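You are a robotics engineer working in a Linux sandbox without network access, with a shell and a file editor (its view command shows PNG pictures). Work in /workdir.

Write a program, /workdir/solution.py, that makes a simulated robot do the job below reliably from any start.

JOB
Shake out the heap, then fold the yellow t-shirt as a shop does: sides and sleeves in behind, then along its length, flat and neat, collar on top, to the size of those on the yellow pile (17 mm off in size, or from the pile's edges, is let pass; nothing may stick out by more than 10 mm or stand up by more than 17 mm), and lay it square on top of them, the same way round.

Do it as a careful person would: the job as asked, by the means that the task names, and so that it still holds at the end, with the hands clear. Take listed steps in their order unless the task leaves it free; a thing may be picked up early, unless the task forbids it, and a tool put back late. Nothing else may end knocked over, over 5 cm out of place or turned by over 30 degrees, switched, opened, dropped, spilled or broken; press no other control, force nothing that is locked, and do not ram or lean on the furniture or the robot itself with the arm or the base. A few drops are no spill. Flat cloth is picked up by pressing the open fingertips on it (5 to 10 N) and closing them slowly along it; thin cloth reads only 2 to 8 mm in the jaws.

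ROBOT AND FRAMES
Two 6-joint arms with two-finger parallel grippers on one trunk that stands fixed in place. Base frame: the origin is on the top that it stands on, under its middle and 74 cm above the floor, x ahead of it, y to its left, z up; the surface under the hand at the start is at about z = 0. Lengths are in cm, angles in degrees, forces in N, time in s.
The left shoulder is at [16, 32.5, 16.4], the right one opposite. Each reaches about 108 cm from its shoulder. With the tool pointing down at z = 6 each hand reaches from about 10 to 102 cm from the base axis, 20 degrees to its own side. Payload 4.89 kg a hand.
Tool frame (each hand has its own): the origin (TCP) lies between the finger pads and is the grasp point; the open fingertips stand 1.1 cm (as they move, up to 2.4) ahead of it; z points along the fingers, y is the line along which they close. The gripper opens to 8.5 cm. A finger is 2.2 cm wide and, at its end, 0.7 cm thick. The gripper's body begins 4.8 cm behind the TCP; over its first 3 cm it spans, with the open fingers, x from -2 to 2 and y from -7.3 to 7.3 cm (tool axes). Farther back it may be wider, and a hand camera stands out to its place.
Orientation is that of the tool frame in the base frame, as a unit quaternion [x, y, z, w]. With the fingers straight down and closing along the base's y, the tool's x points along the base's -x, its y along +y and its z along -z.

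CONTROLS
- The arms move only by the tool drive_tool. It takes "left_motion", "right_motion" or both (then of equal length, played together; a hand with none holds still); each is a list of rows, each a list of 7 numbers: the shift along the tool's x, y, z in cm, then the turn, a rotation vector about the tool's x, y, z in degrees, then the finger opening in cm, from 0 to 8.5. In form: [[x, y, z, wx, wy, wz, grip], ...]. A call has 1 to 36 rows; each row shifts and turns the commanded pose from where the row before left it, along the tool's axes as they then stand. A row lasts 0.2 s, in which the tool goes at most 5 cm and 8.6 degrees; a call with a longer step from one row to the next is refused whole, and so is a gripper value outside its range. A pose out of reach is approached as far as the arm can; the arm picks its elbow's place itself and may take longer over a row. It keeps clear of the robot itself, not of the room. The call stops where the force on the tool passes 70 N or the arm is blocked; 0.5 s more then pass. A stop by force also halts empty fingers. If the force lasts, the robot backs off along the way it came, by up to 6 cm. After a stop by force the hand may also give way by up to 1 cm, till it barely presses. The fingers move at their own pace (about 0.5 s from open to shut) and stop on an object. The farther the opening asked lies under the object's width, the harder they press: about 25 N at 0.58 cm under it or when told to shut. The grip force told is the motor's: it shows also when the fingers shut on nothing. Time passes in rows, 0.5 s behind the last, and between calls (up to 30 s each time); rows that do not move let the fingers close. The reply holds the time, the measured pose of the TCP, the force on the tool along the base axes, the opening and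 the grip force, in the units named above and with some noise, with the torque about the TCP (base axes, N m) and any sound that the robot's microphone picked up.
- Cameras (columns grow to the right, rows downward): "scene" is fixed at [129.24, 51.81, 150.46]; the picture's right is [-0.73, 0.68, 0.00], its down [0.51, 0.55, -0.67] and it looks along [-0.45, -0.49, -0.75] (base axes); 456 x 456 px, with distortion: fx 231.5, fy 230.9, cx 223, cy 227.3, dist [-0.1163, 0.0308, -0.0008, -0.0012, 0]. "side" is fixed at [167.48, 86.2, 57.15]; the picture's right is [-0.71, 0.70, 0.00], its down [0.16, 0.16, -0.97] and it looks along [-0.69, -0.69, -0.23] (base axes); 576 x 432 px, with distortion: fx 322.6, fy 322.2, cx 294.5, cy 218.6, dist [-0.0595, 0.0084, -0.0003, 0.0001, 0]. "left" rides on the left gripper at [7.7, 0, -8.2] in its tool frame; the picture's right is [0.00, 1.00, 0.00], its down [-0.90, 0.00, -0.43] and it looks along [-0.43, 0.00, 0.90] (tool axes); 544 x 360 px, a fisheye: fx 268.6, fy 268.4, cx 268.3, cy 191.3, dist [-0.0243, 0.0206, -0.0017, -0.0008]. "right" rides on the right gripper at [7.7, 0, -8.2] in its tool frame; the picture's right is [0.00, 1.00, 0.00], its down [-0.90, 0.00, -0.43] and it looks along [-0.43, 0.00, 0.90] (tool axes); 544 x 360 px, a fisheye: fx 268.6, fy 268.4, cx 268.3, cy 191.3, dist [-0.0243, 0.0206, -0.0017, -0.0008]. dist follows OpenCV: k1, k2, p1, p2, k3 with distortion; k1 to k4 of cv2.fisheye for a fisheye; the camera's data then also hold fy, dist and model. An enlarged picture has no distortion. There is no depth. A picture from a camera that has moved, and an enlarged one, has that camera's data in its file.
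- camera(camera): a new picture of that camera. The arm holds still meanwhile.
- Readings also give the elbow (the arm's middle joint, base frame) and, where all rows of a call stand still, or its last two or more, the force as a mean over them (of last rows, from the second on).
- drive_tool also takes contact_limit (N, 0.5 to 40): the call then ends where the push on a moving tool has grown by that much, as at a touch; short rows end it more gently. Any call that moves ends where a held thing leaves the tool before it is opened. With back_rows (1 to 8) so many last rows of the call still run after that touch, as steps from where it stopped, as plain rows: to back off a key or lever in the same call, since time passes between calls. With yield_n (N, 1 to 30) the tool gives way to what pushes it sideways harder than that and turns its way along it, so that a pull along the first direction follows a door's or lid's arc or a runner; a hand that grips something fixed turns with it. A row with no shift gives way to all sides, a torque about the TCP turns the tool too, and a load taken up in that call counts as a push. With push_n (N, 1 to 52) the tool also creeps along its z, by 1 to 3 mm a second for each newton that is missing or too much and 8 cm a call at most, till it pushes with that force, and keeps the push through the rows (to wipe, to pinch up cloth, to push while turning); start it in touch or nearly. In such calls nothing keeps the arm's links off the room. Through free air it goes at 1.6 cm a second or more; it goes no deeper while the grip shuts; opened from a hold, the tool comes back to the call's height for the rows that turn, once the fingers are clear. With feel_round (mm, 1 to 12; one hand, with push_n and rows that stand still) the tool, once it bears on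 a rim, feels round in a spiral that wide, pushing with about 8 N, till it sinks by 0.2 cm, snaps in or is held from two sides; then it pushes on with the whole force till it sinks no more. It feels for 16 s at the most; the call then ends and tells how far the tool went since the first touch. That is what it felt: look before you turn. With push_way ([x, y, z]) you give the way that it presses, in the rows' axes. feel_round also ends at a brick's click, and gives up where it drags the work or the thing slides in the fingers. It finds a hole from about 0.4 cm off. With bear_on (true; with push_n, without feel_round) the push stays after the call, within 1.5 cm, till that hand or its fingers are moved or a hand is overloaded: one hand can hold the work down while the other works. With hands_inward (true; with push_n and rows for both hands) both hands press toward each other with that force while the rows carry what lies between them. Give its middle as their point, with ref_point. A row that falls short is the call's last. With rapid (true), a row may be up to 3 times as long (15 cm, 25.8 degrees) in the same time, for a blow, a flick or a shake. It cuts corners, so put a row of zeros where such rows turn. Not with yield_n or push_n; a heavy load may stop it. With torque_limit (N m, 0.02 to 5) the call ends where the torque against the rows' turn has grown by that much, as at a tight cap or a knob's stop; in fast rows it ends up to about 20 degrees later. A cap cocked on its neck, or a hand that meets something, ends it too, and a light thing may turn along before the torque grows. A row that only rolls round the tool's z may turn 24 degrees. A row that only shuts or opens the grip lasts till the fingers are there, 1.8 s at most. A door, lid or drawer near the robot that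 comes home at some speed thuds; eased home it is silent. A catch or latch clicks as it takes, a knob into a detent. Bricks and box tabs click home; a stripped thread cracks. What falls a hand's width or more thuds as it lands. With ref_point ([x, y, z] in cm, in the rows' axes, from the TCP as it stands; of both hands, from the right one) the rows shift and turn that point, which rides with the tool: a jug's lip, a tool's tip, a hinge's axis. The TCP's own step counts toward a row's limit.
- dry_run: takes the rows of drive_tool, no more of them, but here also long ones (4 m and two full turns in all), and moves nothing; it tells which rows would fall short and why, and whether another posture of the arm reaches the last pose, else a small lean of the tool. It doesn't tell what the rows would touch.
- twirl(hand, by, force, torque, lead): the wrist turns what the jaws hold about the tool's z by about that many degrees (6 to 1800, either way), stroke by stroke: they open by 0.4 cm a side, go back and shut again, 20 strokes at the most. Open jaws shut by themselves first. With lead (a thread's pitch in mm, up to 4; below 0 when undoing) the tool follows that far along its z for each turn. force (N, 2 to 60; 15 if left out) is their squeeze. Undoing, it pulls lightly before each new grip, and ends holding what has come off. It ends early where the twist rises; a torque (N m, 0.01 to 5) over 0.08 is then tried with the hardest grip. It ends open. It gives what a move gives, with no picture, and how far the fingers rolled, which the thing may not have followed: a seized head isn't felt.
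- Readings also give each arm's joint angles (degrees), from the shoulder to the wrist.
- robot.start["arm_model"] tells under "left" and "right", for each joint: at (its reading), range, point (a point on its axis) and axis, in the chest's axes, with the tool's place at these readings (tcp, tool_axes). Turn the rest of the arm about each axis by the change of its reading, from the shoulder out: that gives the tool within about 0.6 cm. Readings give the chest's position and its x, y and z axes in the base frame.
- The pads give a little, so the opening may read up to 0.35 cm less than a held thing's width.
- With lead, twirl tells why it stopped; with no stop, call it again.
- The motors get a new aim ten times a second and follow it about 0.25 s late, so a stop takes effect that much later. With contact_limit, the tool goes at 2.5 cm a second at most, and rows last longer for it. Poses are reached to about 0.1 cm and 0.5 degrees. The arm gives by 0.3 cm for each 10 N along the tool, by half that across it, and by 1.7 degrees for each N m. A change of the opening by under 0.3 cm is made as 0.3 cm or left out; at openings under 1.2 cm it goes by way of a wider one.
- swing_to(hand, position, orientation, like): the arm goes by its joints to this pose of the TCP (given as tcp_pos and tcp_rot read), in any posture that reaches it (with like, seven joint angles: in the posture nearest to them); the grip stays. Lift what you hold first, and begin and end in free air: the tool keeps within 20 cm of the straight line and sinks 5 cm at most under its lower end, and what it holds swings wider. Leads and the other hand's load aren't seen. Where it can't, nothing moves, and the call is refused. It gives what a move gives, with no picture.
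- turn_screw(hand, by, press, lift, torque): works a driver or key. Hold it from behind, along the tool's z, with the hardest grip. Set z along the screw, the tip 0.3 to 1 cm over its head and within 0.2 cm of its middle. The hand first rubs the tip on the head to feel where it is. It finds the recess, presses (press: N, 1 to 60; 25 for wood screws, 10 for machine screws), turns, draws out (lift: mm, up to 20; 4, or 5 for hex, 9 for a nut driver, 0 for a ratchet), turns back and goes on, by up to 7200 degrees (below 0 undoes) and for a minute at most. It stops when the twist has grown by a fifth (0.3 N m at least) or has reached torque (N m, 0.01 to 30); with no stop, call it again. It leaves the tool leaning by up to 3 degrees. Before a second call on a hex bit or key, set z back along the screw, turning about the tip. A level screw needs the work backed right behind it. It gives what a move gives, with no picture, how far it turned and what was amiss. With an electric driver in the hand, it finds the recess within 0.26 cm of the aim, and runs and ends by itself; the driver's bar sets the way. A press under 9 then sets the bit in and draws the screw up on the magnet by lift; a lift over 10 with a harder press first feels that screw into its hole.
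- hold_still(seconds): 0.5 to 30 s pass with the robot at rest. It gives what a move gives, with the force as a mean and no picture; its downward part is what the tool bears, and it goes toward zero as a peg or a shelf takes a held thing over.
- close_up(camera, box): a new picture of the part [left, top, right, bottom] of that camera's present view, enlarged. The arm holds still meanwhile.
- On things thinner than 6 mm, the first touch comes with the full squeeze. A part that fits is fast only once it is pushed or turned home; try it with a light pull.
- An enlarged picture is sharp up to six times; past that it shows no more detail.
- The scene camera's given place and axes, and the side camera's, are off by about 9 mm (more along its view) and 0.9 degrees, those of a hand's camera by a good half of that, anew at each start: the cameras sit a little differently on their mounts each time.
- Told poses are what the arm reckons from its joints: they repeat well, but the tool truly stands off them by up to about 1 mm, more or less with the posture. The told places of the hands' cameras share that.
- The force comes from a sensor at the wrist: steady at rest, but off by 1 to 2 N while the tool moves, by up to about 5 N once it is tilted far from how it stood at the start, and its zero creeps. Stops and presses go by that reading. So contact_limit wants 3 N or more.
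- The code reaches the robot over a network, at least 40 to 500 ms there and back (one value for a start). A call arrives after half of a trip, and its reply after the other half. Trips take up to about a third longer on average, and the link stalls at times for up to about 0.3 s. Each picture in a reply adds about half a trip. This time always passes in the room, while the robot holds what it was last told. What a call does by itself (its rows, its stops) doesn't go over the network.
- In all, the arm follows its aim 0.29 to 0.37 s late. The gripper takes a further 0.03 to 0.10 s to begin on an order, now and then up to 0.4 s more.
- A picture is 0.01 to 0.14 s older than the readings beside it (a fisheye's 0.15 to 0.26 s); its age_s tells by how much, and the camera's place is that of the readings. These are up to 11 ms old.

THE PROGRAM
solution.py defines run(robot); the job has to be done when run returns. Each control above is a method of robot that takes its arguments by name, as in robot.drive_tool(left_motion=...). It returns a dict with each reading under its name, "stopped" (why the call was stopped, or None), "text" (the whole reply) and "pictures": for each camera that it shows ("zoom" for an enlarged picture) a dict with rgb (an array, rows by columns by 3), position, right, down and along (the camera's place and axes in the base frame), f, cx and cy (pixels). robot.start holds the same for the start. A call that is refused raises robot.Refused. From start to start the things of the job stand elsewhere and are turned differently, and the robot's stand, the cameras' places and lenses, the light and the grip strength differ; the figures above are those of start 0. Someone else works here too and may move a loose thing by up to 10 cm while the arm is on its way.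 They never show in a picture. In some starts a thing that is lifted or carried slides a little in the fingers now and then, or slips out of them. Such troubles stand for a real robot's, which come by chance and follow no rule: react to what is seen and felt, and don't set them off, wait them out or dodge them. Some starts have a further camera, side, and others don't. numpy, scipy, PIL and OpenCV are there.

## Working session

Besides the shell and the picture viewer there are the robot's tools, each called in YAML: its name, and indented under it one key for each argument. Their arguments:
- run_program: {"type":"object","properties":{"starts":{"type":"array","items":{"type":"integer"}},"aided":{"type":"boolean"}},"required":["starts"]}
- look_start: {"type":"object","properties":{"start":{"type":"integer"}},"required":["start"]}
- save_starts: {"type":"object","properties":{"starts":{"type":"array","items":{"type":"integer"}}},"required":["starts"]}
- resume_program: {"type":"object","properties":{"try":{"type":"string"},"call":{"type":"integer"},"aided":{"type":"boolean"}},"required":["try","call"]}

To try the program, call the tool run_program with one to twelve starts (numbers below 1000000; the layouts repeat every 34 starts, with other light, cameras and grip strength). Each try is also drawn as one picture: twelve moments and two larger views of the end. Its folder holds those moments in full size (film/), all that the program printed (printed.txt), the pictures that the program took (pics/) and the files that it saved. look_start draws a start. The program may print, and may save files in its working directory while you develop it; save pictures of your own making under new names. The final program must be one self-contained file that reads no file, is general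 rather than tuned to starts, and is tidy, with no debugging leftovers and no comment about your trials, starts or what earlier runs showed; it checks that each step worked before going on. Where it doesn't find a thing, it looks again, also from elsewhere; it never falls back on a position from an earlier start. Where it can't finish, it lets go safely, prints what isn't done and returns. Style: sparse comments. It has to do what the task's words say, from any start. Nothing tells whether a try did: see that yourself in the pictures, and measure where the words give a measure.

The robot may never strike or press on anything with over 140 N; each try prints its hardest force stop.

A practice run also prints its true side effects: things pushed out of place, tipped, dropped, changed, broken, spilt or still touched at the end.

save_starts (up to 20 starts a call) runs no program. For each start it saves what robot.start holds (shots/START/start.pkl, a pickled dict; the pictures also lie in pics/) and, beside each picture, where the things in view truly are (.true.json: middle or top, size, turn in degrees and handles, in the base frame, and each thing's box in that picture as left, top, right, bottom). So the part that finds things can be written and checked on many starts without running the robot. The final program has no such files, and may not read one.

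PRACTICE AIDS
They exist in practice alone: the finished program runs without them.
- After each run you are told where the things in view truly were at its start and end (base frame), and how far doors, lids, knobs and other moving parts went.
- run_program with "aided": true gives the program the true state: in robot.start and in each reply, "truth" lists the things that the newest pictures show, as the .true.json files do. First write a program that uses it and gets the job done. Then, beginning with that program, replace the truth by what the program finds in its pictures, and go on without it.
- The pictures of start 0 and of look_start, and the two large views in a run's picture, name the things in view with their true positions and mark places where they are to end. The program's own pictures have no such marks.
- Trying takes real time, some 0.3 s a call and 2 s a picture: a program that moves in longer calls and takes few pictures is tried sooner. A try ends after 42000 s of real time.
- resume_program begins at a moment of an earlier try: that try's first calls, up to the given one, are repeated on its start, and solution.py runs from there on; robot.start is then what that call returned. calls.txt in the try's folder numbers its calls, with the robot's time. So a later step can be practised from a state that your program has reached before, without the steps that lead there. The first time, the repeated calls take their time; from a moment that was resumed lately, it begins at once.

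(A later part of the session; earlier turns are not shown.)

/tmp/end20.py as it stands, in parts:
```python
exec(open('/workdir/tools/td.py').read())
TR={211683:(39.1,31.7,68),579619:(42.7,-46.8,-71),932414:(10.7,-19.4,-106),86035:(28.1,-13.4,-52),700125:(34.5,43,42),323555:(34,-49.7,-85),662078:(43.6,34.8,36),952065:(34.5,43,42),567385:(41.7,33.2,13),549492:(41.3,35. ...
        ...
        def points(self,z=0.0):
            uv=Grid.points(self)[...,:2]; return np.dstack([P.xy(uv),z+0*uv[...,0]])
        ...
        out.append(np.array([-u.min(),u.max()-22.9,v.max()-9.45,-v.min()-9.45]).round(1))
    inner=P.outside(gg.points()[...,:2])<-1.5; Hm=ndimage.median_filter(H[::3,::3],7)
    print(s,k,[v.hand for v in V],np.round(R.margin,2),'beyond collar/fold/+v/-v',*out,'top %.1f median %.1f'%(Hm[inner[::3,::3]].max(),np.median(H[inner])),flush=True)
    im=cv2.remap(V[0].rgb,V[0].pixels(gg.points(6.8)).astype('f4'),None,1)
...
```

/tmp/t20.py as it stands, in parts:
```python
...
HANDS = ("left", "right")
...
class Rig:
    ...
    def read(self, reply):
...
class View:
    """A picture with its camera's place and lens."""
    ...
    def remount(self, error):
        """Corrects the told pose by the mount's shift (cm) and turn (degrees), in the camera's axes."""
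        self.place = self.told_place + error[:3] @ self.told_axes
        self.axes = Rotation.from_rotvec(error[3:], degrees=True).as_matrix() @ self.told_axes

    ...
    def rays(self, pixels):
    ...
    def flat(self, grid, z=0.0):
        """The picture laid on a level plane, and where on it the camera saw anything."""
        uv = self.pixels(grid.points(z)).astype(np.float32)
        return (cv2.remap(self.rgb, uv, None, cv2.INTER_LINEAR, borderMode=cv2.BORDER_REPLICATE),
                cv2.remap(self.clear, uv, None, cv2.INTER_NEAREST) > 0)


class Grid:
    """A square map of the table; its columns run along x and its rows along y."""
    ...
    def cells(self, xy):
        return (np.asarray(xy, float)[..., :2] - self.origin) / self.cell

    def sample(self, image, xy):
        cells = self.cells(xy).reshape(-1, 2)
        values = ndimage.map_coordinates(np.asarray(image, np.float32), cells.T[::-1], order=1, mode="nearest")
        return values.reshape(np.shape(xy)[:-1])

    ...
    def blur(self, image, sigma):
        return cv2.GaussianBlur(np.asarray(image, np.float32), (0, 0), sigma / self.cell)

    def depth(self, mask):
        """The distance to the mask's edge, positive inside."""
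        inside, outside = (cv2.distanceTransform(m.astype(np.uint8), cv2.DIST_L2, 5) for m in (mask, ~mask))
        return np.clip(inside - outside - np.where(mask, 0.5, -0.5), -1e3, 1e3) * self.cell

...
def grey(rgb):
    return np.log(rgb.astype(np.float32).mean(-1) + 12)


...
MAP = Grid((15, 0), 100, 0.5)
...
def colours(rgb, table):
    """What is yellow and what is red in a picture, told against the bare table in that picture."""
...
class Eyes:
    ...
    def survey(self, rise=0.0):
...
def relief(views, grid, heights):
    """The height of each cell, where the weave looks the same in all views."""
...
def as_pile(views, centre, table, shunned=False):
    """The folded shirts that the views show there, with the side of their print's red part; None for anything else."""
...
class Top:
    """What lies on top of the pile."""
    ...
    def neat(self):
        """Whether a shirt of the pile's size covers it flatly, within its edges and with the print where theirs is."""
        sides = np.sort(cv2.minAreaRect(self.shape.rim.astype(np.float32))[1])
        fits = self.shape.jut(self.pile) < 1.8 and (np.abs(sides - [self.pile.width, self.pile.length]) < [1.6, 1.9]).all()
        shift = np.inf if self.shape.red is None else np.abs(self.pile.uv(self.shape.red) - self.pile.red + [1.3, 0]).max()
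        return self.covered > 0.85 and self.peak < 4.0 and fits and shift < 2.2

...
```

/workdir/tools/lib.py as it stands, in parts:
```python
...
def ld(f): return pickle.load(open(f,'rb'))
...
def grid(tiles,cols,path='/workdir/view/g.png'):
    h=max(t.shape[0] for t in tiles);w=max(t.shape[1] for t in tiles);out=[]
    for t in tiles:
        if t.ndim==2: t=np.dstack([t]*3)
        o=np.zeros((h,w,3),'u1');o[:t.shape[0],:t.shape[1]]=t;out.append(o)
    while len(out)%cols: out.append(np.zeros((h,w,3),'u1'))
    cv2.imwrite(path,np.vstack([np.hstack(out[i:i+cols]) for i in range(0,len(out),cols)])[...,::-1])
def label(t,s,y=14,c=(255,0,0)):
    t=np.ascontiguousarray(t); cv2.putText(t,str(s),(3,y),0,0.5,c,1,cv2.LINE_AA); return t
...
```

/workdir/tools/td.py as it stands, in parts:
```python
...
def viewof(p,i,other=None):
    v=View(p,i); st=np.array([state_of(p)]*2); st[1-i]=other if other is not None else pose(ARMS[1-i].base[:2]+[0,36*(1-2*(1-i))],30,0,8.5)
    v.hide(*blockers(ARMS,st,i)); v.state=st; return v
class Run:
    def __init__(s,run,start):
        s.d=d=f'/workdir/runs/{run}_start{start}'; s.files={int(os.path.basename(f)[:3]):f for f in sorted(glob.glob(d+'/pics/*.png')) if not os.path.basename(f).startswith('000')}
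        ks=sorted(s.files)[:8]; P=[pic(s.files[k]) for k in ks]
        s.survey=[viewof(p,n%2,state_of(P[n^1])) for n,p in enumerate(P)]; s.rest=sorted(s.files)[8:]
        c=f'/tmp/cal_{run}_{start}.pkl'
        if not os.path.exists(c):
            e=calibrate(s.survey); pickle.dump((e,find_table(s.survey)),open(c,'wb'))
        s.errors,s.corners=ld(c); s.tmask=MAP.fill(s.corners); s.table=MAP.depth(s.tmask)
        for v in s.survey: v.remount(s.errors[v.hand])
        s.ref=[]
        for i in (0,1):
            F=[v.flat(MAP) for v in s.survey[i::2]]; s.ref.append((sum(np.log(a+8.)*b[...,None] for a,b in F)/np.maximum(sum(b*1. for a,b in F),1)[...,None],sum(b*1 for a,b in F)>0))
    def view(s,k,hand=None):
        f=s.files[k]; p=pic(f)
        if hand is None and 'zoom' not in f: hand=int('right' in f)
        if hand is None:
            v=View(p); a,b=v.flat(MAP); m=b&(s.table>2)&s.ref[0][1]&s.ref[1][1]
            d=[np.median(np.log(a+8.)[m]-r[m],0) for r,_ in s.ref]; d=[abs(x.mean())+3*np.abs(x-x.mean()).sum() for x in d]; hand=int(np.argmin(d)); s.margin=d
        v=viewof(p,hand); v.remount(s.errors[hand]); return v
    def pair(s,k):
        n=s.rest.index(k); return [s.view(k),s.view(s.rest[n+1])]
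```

View /workdir/view/g.png

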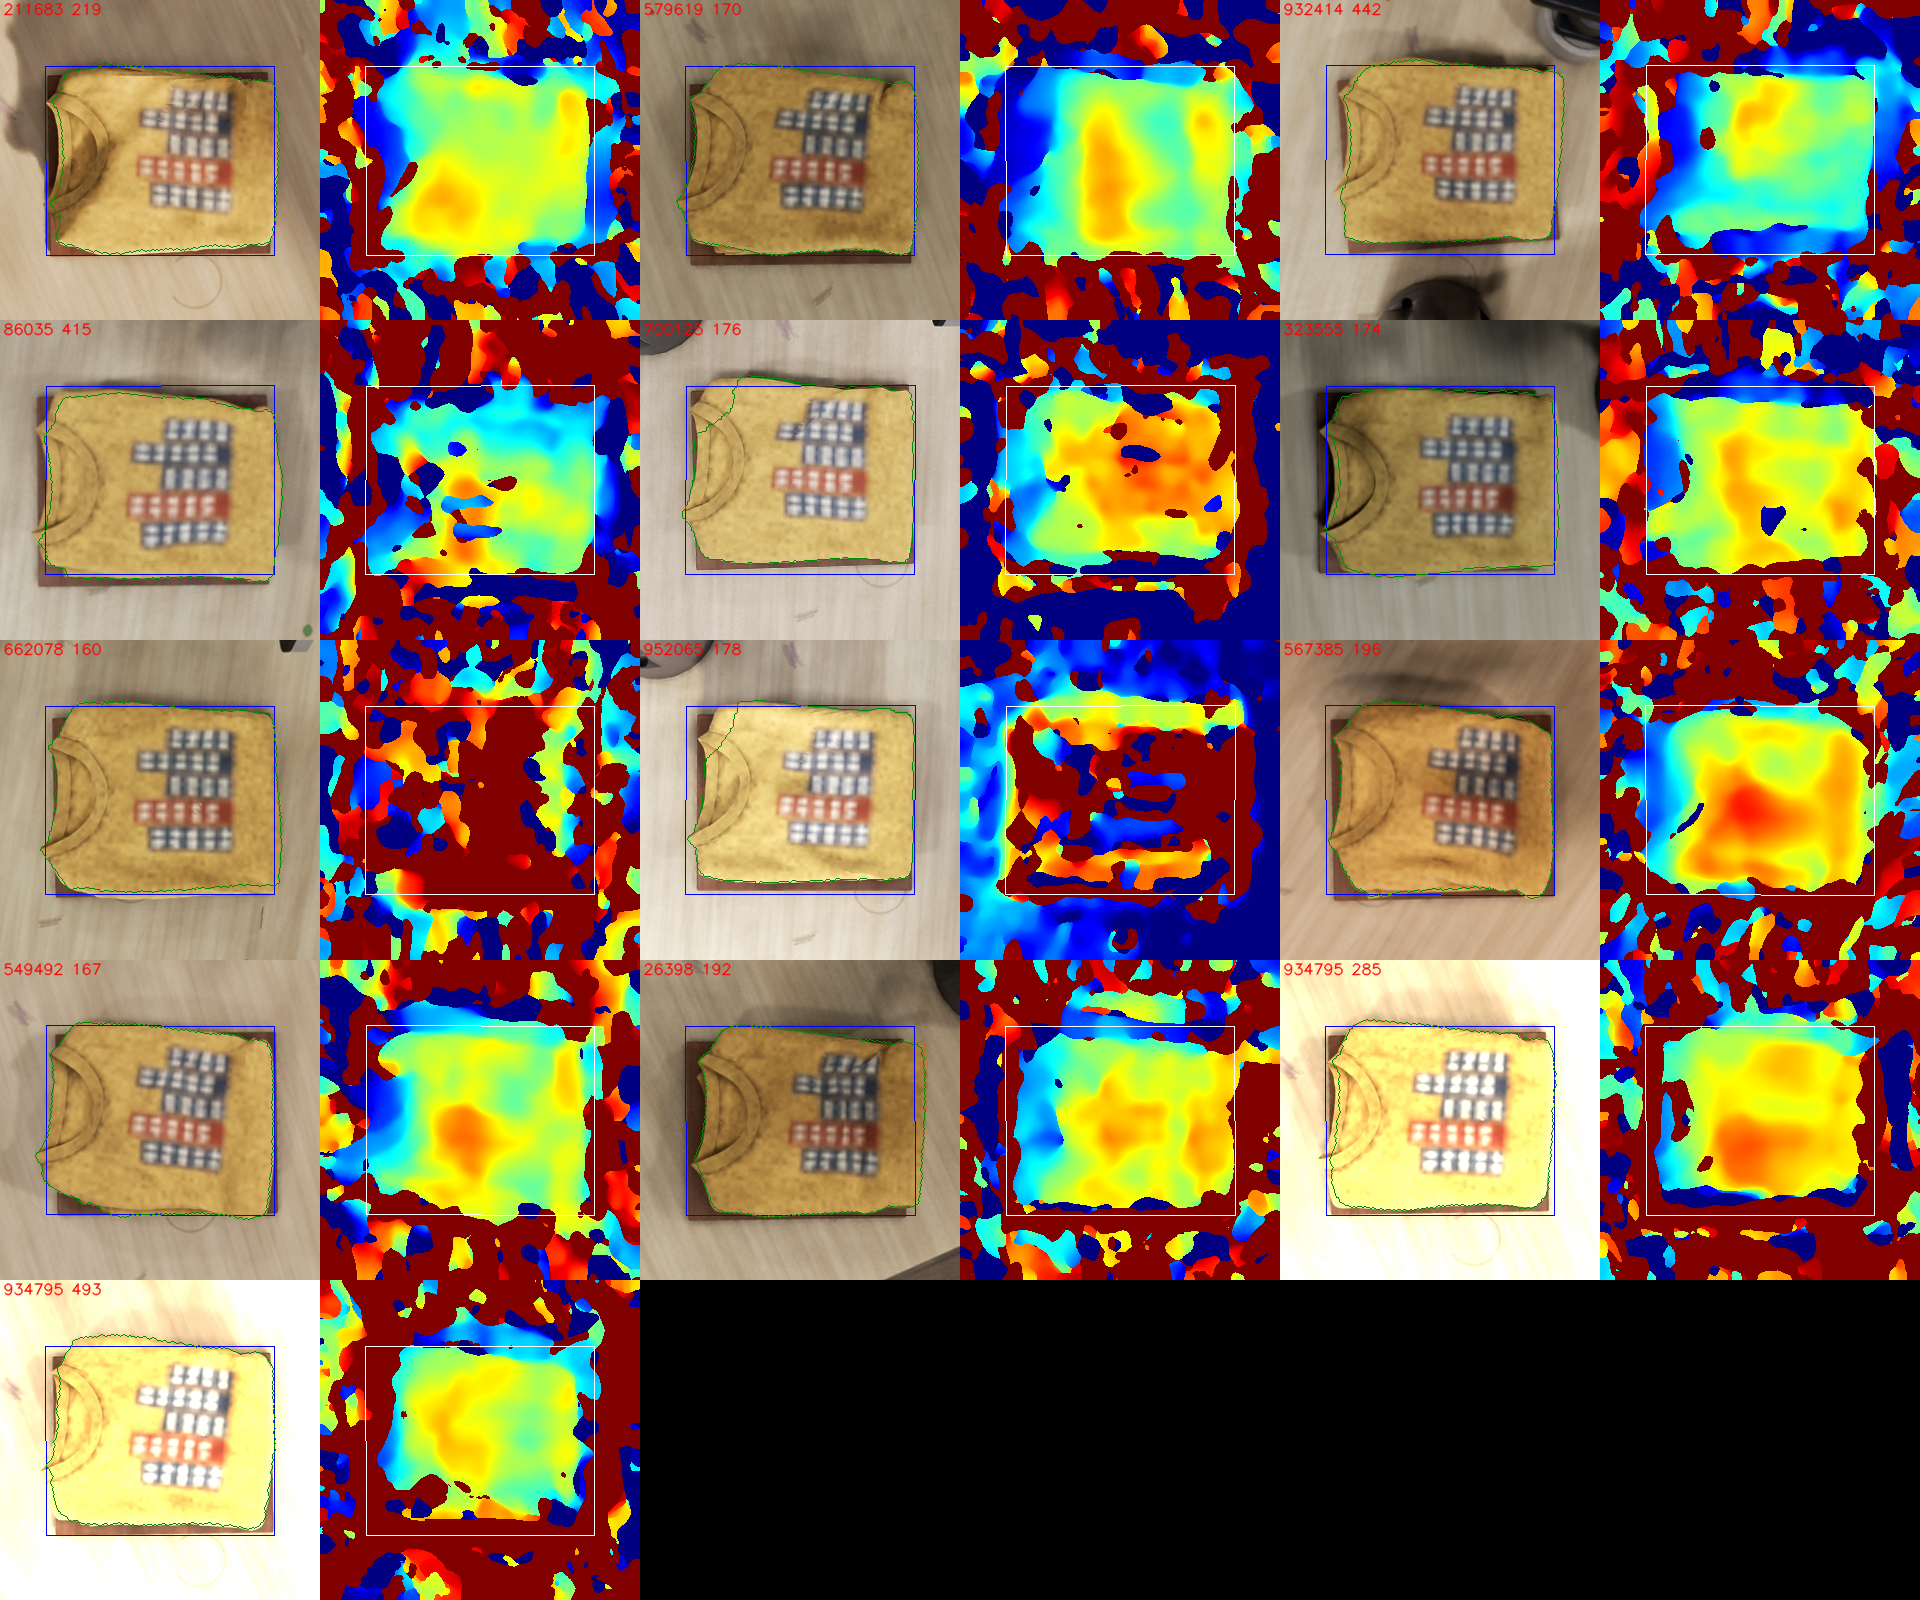

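```bash
cd /workdir; python - <<'E'
p='tools/td.py'; s=open(p).read()
a=s.index("        s.ref=[]"); b=s.index("    def view(s,k")
s=s[:a]+'''        s.G=G=Grid((20,0),70,.2); F=[s.hp(v) for v in s.survey]; s.ref=sum(a*b for a,b in F)/np.maximum(sum(b*1. for a,b in F),1); s.on=MAP.sample(s.table,G.points()[...,:2])>2
        s.hc=f'/tmp/hands_{run}_{start}.pkl'; s.hands=ld(s.hc) if os.path.exists(s.hc) else {}
    def hp(s,v):
        a,b=v.flat(s.G); g=grey(a); h=s.G.blur(g,.2)-s.G.blur(g,.8); return np.clip(h,-.04,.04),b
'''+s[b:]
a=s.index("        if hand is None:\n            v=View(p)"); b=s.index("        v=viewof(p,hand)")
s=s[:a]+'''        s.margin=[0,0]
        if hand is None and k in s.hands: hand=s.hands[k]
        if hand is None:
            d=[]
            for i in (0,1):
                v=View(p); v.remount(s.errors[i]); a,b=s.hp(v); m=b&s.on; d.append(np.corrcoef(a[m],s.ref[m])[0,1])
            hand=s.hands[k]=int(np.argmax(d)); s.margin=d; pickle.dump(s.hands,open(s.hc,'wb'))
'''+s[b:]
open(p,'w').write(s)
E
sed -i 's/inner=P.outside(gg.points()\[...,:2\])<-1.5/inner=(P.outside(gg.points()[...,:2])<-2.5)\&(H<10.5)/' /tmp/end20.py; sed -i 's/Hm\[inner\[::3,::3\]\].max()/np.percentile(Hm[inner[::3,::3]],99.5)/' /tmp/end20.py
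export OMP_NUM_THREADS=2; python /tmp/end20.py 020 211683 579619 932414 86035 700125 323555 662078 952065 567385 549492 26398 934795:285
cat > /tmp/ov1.py <<'E'
exec(open('/workdir/tools/td.py').read())
log=print
R=Run('020',934795); print(R.errors)
c=np.array([39.1,31.7])
for kp,kf in ((23,None),(263,285),(471,493)):
    V=R.pair(kp); print(kp,[v.hand for v in V]); pile=as_pile(V,c,R.table)
    if kf:
        V=R.pair(kf); t=Top(V,pile,R.table); print(kf,[v.hand for v in V],t.neat())
for s in (211683,579619,932414,86035,700125,323555,662078,952065,567385,549492,26398,934795):
    R=Run('020',s); print(s,[[round(float((v.flat(MAP)[0].min(-1)>=250)[v.flat(MAP)[1]&R.tmask].mean()),2),round(float((v.flat(MAP)[0].max(-1)>=250)[v.flat(MAP)[1]&R.tmask].mean()),2),int(np.median(v.flat(MAP)[0][v.flat(MAP)[1]&R.tmask]))] for v in R.survey[:4]])
E
python /tmp/ov1.py
```

```text
211683 219 [0, 0] [0.24 0.12] beyond collar/fold/+v/-v [0.  0.6 0.1 0.6] [-0.4  0.4 -0.1  0.3] top 8.0 median 7.4
579619 170 [1, 1] [0.15 0.37] beyond collar/fold/+v/-v [ 0.7  1.  -0.6  1.3] [ 0.5  0.8 -0.8  1. ] top 8.3 median 7.4
932414 442 [1, 1] [0.05 0.2 ] beyond collar/fold/+v/-v [ 0.1  1.1 -0.3  1.1] [-0.3  0.9 -0.5  0.9] top 8.2 median 7.2
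86035 415 [1, 1] [-0.07  0.3 ] beyond collar/fold/+v/-v [-0.1  1.  -0.8  0.5] [-0.3  0.8 -1.   0.3] top 8.8 median 7.7
700125 176 [0, 0] [0.17 0.09] beyond collar/fold/+v/-v [ 0.8  0.5 -0.5  0.9] [ 0.4  0.2 -0.6  0.7] top 7.9 median 7.3
323555 174 [1, 1] [0.   0.23] beyond collar/fold/+v/-v [0.4 0.5 0.5 0. ] [-0.   0.4  0.2 -0.1] top 8.0 median 7.4
662078 160 [0, 0] [0.36 0.25] beyond collar/fold/+v/-v [0.5 1.1 0.2 0.8] [ 0.   0.8 -0.   0.5] top 7.9 median 7.0
952065 178 [0, 0] [0.33 0.17] beyond collar/fold/+v/-v [ 0.1  0.6 -0.  -0.2] [-0.3  0.4 -0.1 -0.1] top 8.3 median 7.5
567385 196 [0, 0] [0.32 0.21] beyond collar/fold/+v/-v [-0.   0.1  0.5  0.8] [-0.3 -0.1  0.4  0.5] top 8.7 median 7.8
549492 167 [0, 0] [0.39 0.13] beyond collar/fold/+v/-v [1.3 0.2 0.6 0.6] [ 1.1 -0.1  0.4  0.4] top 8.3 median 7.4
26398 192 [1, 1] [0.13 0.3 ] beyond collar/fold/+v/-v [-0.5  1.2  0.4  0.4] [-0.9  1.1  0.2  0.1] top 8.1 median 7.5
934795 285 [0, 0] [ 0.21 -0.03] beyond collar/fold/+v/-v [ 0.3  0.3 -0.2  0.7] [-0.4  0.1 -0.4  0.6] top 10.0 median 7.7
[[ 0.45 -0.45  0.73 -0.04 -0.16  0.59]
 [ 0.37  0.3   0.56  0.34 -0.99  0.12]]
23 [0, 0]
as_pile 4.352333456277847 0.06659733690321445 0.9174482163377973 (18.573637008666992, 22.403295516967773) [([43.3, 31.5], np.float64(28.5))] 0.0
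pile [39.34 31.51] [338.58  22.74  18.9    4.95   3.48]
263 [0, 0]
as_pile 4.410789407789707 0.0649399608373642 0.9198855919912091 (18.38382911682129, 22.394865036010742) [([44.1, 31.2], np.float64(20.3))] 0.0
pile [39.4  31.61] [338.84  22.85  18.68   5.01   3.24]
top covered 1.00 peak 3.38 jut 0.79 [19.3 23.2] print [-3.53  0.29] [([41.0, 32.7], np.float64(37.3))]
285 [0, 0] False
471 [0, 0]
as_pile 4.388389375060797 0.07807834632694721 0.9171565311031787 (18.309040069580078, 22.357925415039062) [([43.3, 31.6], np.float64(26.2))] 0.0
pile [39.41 31.66] [338.79  22.79  18.53   4.99   3.35]
top covered 1.00 peak 7.55 jut 1.44 [19.5 23.3] print [-1.65 -0.33] [([41.7, 31.9], np.float64(28.4))]
493 [0, 0] False
211683 [[0.0, 0.0, 187], [0.0, 0.0, 187], [0.0, 0.0, 184], [0.0, 0.0, 184]]
579619 [[0.0, 0.01, 181], [0.0, 0.0, 180], [0.0, 0.0, 180], [0.0, 0.0, 161]]
932414 [[0.0, 0.0, 186], [0.0, 0.0, 182], [0.0, 0.0, 171], [0.0, 0.0, 186]]
86035 [[0.0, 0.0, 170], [0.0, 0.0, 182], [0.0, 0.0, 170], [0.0, 0.0, 198]]
700125 [[0.0, 0.0, 203], [0.0, 0.0, 200], [0.0, 0.0, 205], [0.0, 0.0, 180]]
323555 [[0.0, 0.0, 146], [0.0, 0.0, 153], [0.0, 0.0, 144], [0.0, 0.0, 137]]
662078 [[0.0, 0.0, 167], [0.0, 0.0, 168], [0.0, 0.0, 166], [0.0, 0.0, 169]]
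952065 [[0.0, 0.0, 200], [0.0, 0.01, 200], [0.0, 0.04, 208], [0.01, 0.02, 196]]
567385 [[0.0, 0.01, 195], [0.0, 0.0, 200], [0.0, 0.0, 186], [0.0, 0.0, 174]]
549492 [[0.0, 0.0, 203], [0.0, 0.0, 201], [0.0, 0.01, 206], [0.0, 0.0, 188]]
26398 [[0.0, 0.0, 181], [0.0, 0.0, 185], [0.0, 0.0, 167], [0.0, 0.0, 183]]
934795 [[0.77, 0.96, 255], [0.0, 0.0, 183], [0.77, 0.95, 255], [0.0, 0.0, 185]]
```

View /workdir/view/g.png

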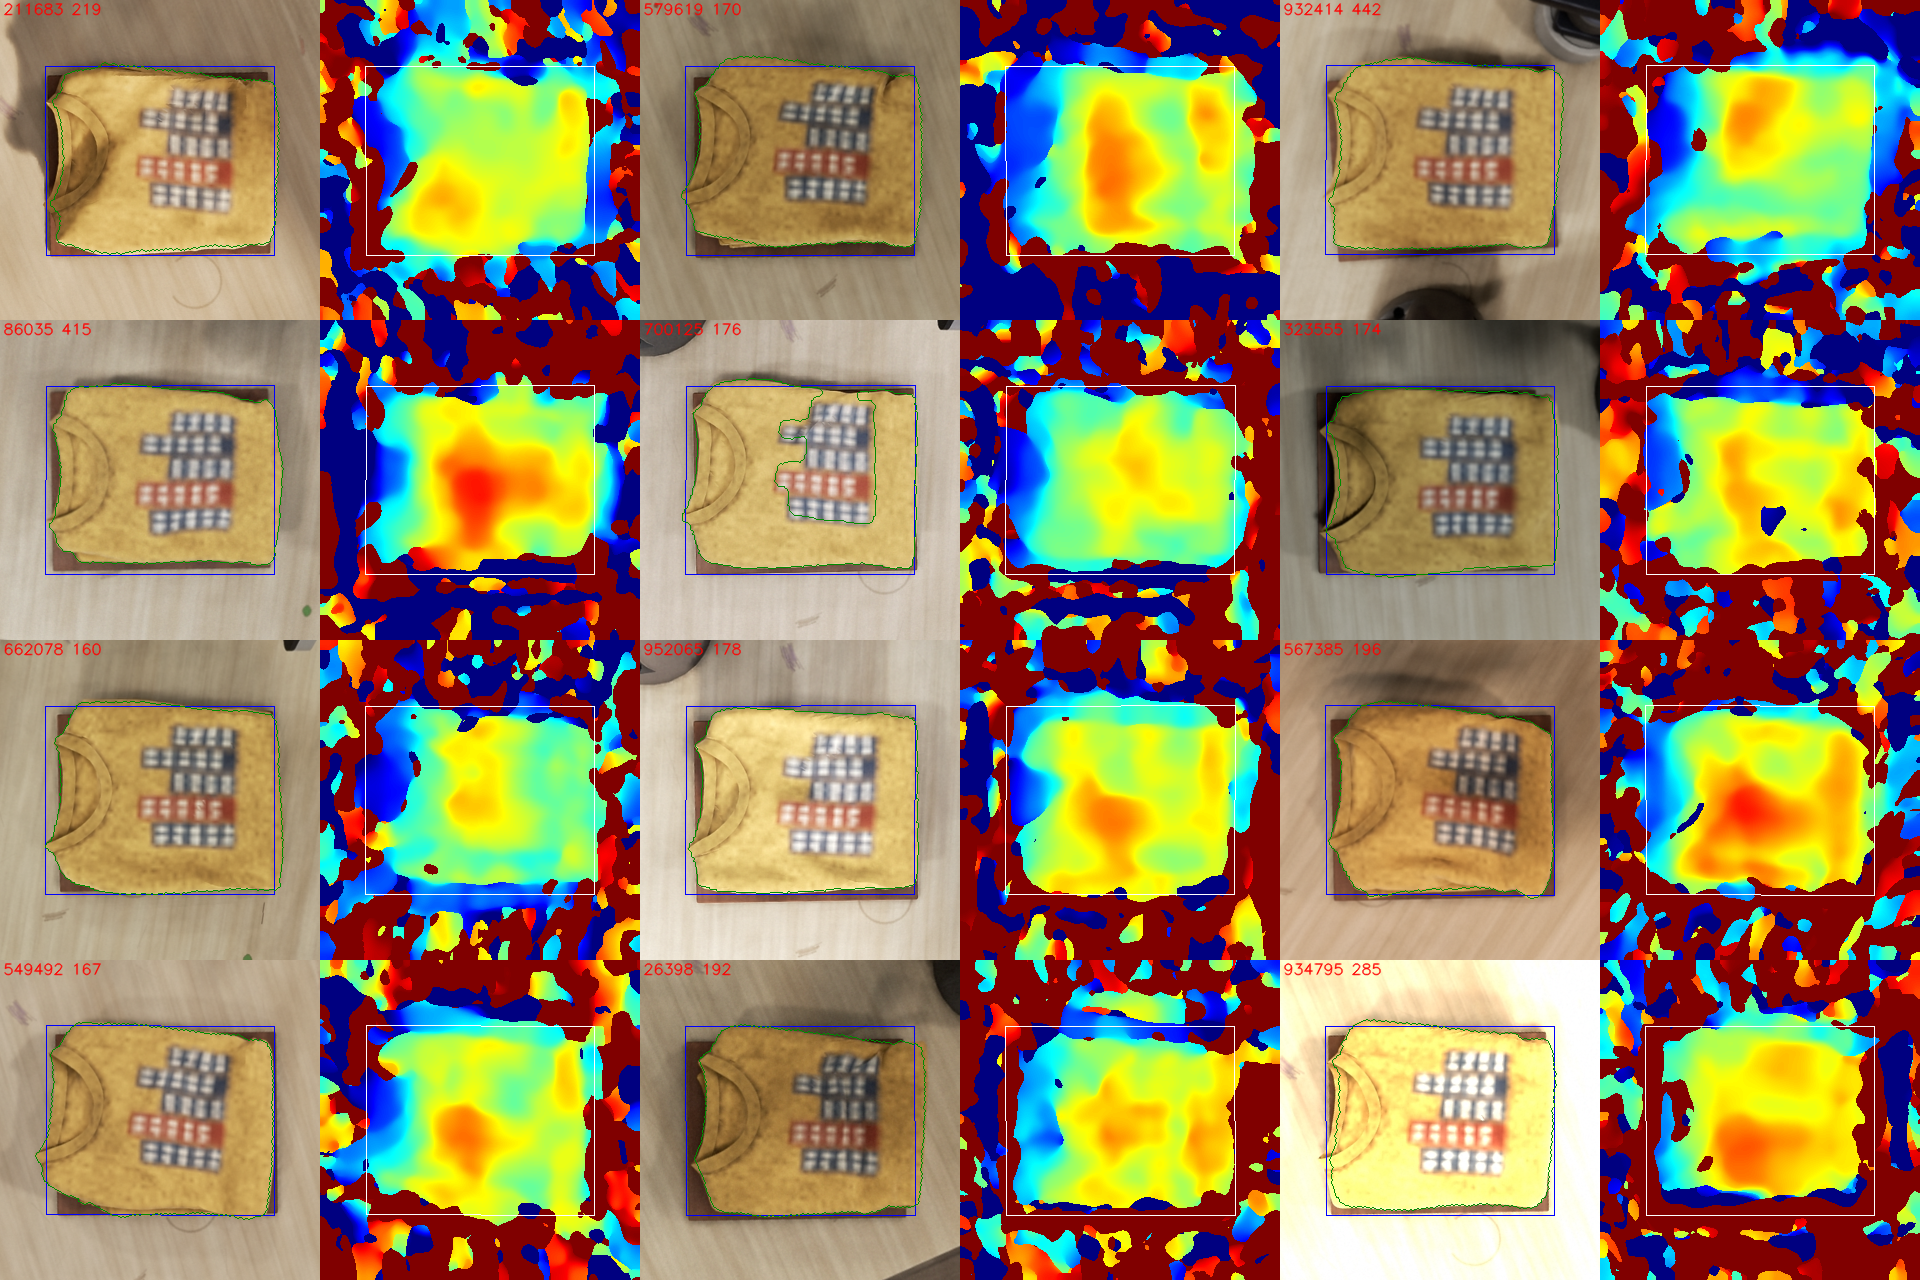

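save_starts:
  starts: [200,201,202,203,204,205,206,207,208,209,210,211,212,213,214,215,216,217,218,219]

```text
shots/200: start.pkl, pics/000_scene.true.json, pics/000_right.true.json, pics/000_left.true.json, pics/000_side.true.json
shots/201: start.pkl, pics/000_scene.true.json, pics/000_right.true.json, pics/000_left.true.json, pics/000_side.true.json
shots/202: start.pkl, pics/000_scene.true.json, pics/000_right.true.json, pics/000_left.true.json, pics/000_side.true.json
shots/203: start.pkl, pics/000_scene.true.json, pics/000_right.true.json, pics/000_left.true.json, pics/000_side.true.json
shots/204: start.pkl, pics/000_scene.true.json, pics/000_right.true.json, pics/000_left.true.json, pics/000_side.true.json
shots/205: start.pkl, pics/000_scene.true.json, pics/000_right.true.json, pics/000_left.true.json, pics/000_side.true.json
shots/206: start.pkl, pics/000_scene.true.json, pics/000_right.true.json, pics/000_left.true.json, pics/000_side.true.json
shots/207: start.pkl, pics/000_scene.true.json, pics/000_right.true.json, pics/000_left.true.json, pics/000_side.true.json
shots/208: start.pkl, pics/000_scene.true.json, pics/000_right.true.json, pics/000_left.true.json, pics/000_side.true.json
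shots/209: start.pkl, pics/000_scene.true.json, pics/000_right.true.json, pics/000_left.true.json, pics/000_side.true.json
shots/210: start.pkl, pics/000_scene.true.json, pics/000_right.true.json, pics/000_left.true.json, pics/000_side.true.json
shots/211: start.pkl, pics/000_scene.true.json, pics/000_right.true.json, pics/000_left.true.json, pics/000_side.true.json
shots/212: start.pkl, pics/000_scene.true.json, pics/000_right.true.json, pics/000_left.true.json, pics/000_side.true.json
shots/213: start.pkl, pics/000_scene.true.json, pics/000_right.true.json, pics/000_left.true.json, pics/000_side.true.json
shots/214: start.pkl, pics/000_scene.true.json, pics/000_right.true.json, pics/000_left.true.json, pics/000_side.true.json
shots/215: start.pkl, pics/000_scene.true.json, pics/000_right.true.json, pics/000_left.true.json, pics/000_side.true.json
shots/216: start.pkl, pics/000_scene.true.json, pics/000_right.true.json, pics/000_left.true.json, pics/000_side.true.json
shots/217: start.pkl, pics/000_scene.true.json, pics/000_right.true.json, pics/000_left.true.json, pics/000_side.true.json
shots/218: start.pkl, pics/000_scene.true.json, pics/000_right.true.json, pics/000_left.true.json, pics/000_side.true.json
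shots/219: start.pkl, pics/000_scene.true.json, pics/000_right.true.json, pics/000_left.true.json, pics/000_side.true.json
```

save_starts:
  starts: [220,221,222,223,224,225,226,227,228,229,230,231,232,233,234,235,236,237,238,239]

```text
shots/220: start.pkl, pics/000_scene.true.json, pics/000_right.true.json, pics/000_left.true.json, pics/000_side.true.json
shots/221: start.pkl, pics/000_scene.true.json, pics/000_right.true.json, pics/000_left.true.json, pics/000_side.true.json
shots/222: start.pkl, pics/000_scene.true.json, pics/000_right.true.json, pics/000_left.true.json, pics/000_side.true.json
shots/223: start.pkl, pics/000_scene.true.json, pics/000_right.true.json, pics/000_left.true.json, pics/000_side.true.json
shots/224: start.pkl, pics/000_scene.true.json, pics/000_right.true.json, pics/000_left.true.json, pics/000_side.true.json
shots/225: start.pkl, pics/000_scene.true.json, pics/000_right.true.json, pics/000_left.true.json, pics/000_side.true.json
shots/226: start.pkl, pics/000_scene.true.json, pics/000_right.true.json, pics/000_left.true.json, pics/000_side.true.json
shots/227: start.pkl, pics/000_scene.true.json, pics/000_right.true.json, pics/000_left.true.json, pics/000_side.true.json
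shots/228: start.pkl, pics/000_scene.true.json, pics/000_right.true.json, pics/000_left.true.json, pics/000_side.true.json
shots/229: start.pkl, pics/000_scene.true.json, pics/000_right.true.json, pics/000_left.true.json, pics/000_side.true.json
shots/230: start.pkl, pics/000_scene.true.json, pics/000_right.true.json, pics/000_left.true.json, pics/000_side.true.json
shots/231: start.pkl, pics/000_scene.true.json, pics/000_right.true.json, pics/000_left.true.json, pics/000_side.true.json
shots/232: start.pkl, pics/000_scene.true.json, pics/000_right.true.json, pics/000_left.true.json, pics/000_side.true.json
shots/233: start.pkl, pics/000_scene.true.json, pics/000_right.true.json, pics/000_left.true.json, pics/000_side.true.json
shots/234: start.pkl, pics/000_scene.true.json, pics/000_right.true.json, pics/000_left.true.json, pics/000_side.true.json
shots/235: start.pkl, pics/000_scene.true.json, pics/000_right.true.json, pics/000_left.true.json, pics/000_side.true.json
shots/236: start.pkl, pics/000_scene.true.json, pics/000_right.true.json, pics/000_left.true.json, pics/000_side.true.json
shots/237: start.pkl, pics/000_scene.true.json, pics/000_right.true.json, pics/000_left.true.json, pics/000_side.true.json
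shots/238: start.pkl, pics/000_scene.true.json, pics/000_right.true.json, pics/000_left.true.json, pics/000_side.true.json
shots/239: start.pkl, pics/000_scene.true.json, pics/000_right.true.json, pics/000_left.true.json, pics/000_side.true.json
```

```bash
cd /workdir; ls shots | wc -l; cat > /tmp/expo.py <<'E'
exec(open('/workdir/tools/lib.py').read())
T=[]
L=[(d.split('/')[-1],d) for d in sorted(glob.glob('/workdir/shots/2[0-9][0-9]'))]+[('934795','/workdir/runs/020_start934795'),('211683','/workdir/runs/020_start211683')]
for n,d in L:
    for h in HANDS:
        im=cv2.imread(f'{d}/pics/000_{h}.png')[...,::-1]; T.append(label(cv2.resize(im,(160,106),interpolation=cv2.INTER_AREA),n+h[0]))
grid(T,12)
E
python /tmp/expo.py
```

```text
74
```

View /workdir/view/g.png

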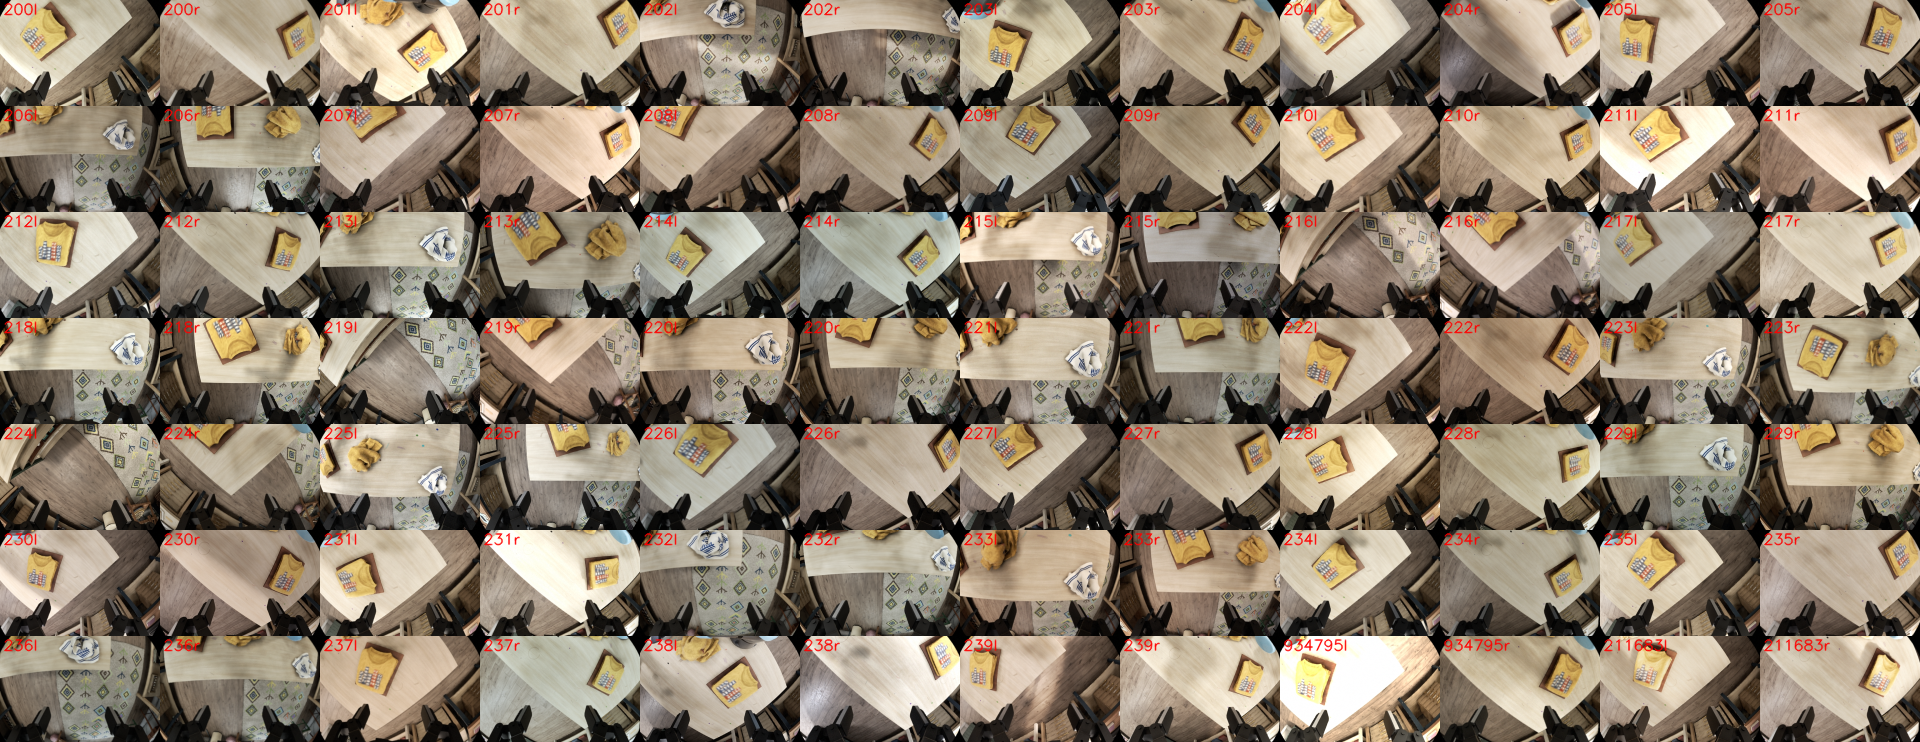

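```bash
cd /workdir; cat > /tmp/st20.py <<'E'
exec(open('/workdir/tools/td.py').read())
T=[]
for s in sys.argv[2:]:
    R=Run(sys.argv[1],s); ks=R.rest[::2]
    for k in ks[-7:-2]:
        V=R.pair(k); v=V[0]; c=v.place+v.rays(np.array(v.rgb.shape[1::-1])/2)*(-v.place[2]/v.rays(np.array(v.rgb.shape[1::-1])/2)[2])
        if k==ks[-7]: continue
        g=Grid(c,27,.18); T.append(label(v.flat(g,1)[0].copy(),f'{s} {k}'))
        if k in ks[-4:-2]:
            H=relief(V,g,np.arange(-1,8,.25)); sh=colours(v.flat(g,1)[0],MAP.sample(R.table,g.points()[...,:2])>1)[0]; sh=ndimage.binary_fill_holes(sh); Hm=ndimage.median_filter(H,9); m=g.depth(sh)>2
            T.append(label(cv2.applyColorMap(np.clip(H*sh*255/5,0,255).astype('u1'),cv2.COLORMAP_JET)[...,::-1].copy(),'%.1f'%np.percentile(Hm[m&(Hm<5)],99),c=(255,255,255)))
grid(T,6)
E
export OMP_NUM_THREADS=2; python /tmp/st20.py 020 567385 86035 700125 662078 549492 26398
```

```text
(no output)
```

View /workdir/view/g.png

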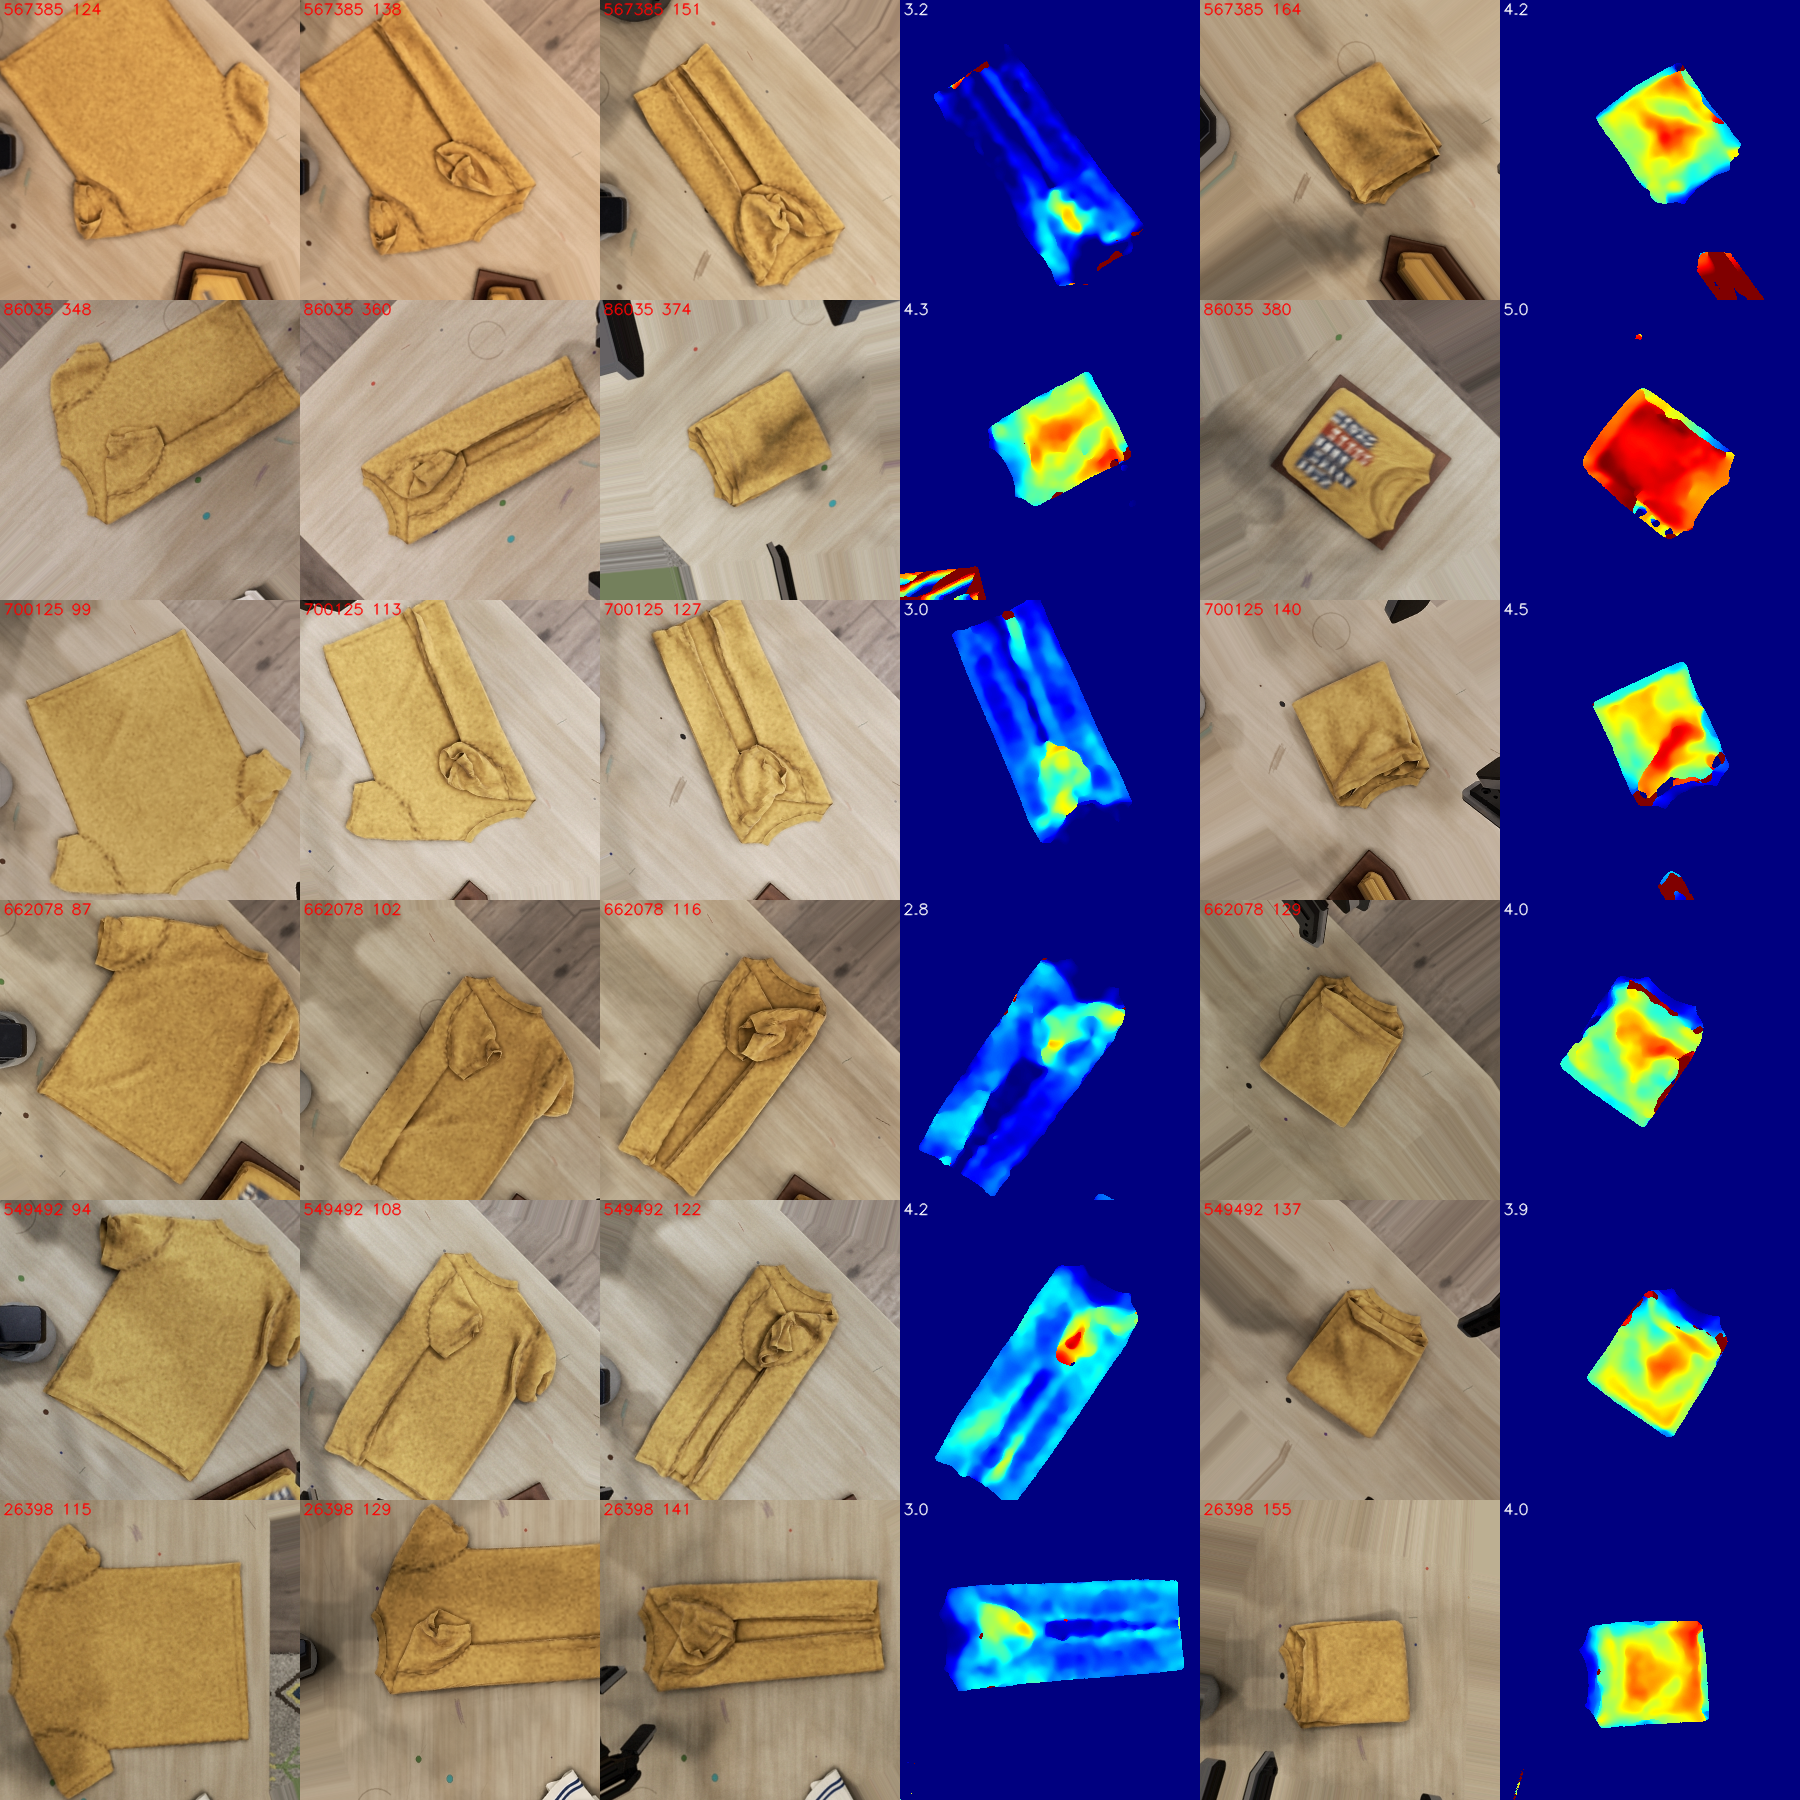

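```bash
cd /workdir; cat > /tmp/seq20.py <<'E'
exec(open('/workdir/tools/td.py').read())
R=Run(sys.argv[1],sys.argv[2]); T=[]; c=np.array(eval(sys.argv[3])); half=float(sys.argv[4]); lo,hi=(int(sys.argv[5]),int(sys.argv[6])) if len(sys.argv)>5 else (0,9999)
calls={int(l.split()[0]):float(l.split()[1]) for l in open(R.d+'/calls.txt')}
last=-99
for k in R.rest[::2]:
    if not lo<=k<=hi: continue
    if k-last<9: last=k; continue
    last=k
    V=R.pair(k); g=Grid(c,half,2*half/260); F=[v.flat(g,.5) for v in V]; im=np.where(F[0][1][...,None],F[0][0],np.where(F[1][1][...,None],F[1][0],40)).astype('u1')
    for p,r in (((0,0),6),((16,32.5),8),((16,-32.5),8)): cv2.circle(im,tuple(int(x) for x in g.cells(p)),int(r/g.cell),(255,0,0),1)
    T.append(label(im[::-1].copy(),f'{k} t={calls.get(k,0):.0f}'))
grid(T,7)
E
export OMP_NUM_THREADS=2; python /tmp/seq20.py 020 932414 "(12,15)" 50; cp view/g.png view/a.png; python /tmp/seq20.py 020 86035 "(-20,10)" 58
```

```text
(no output)
```

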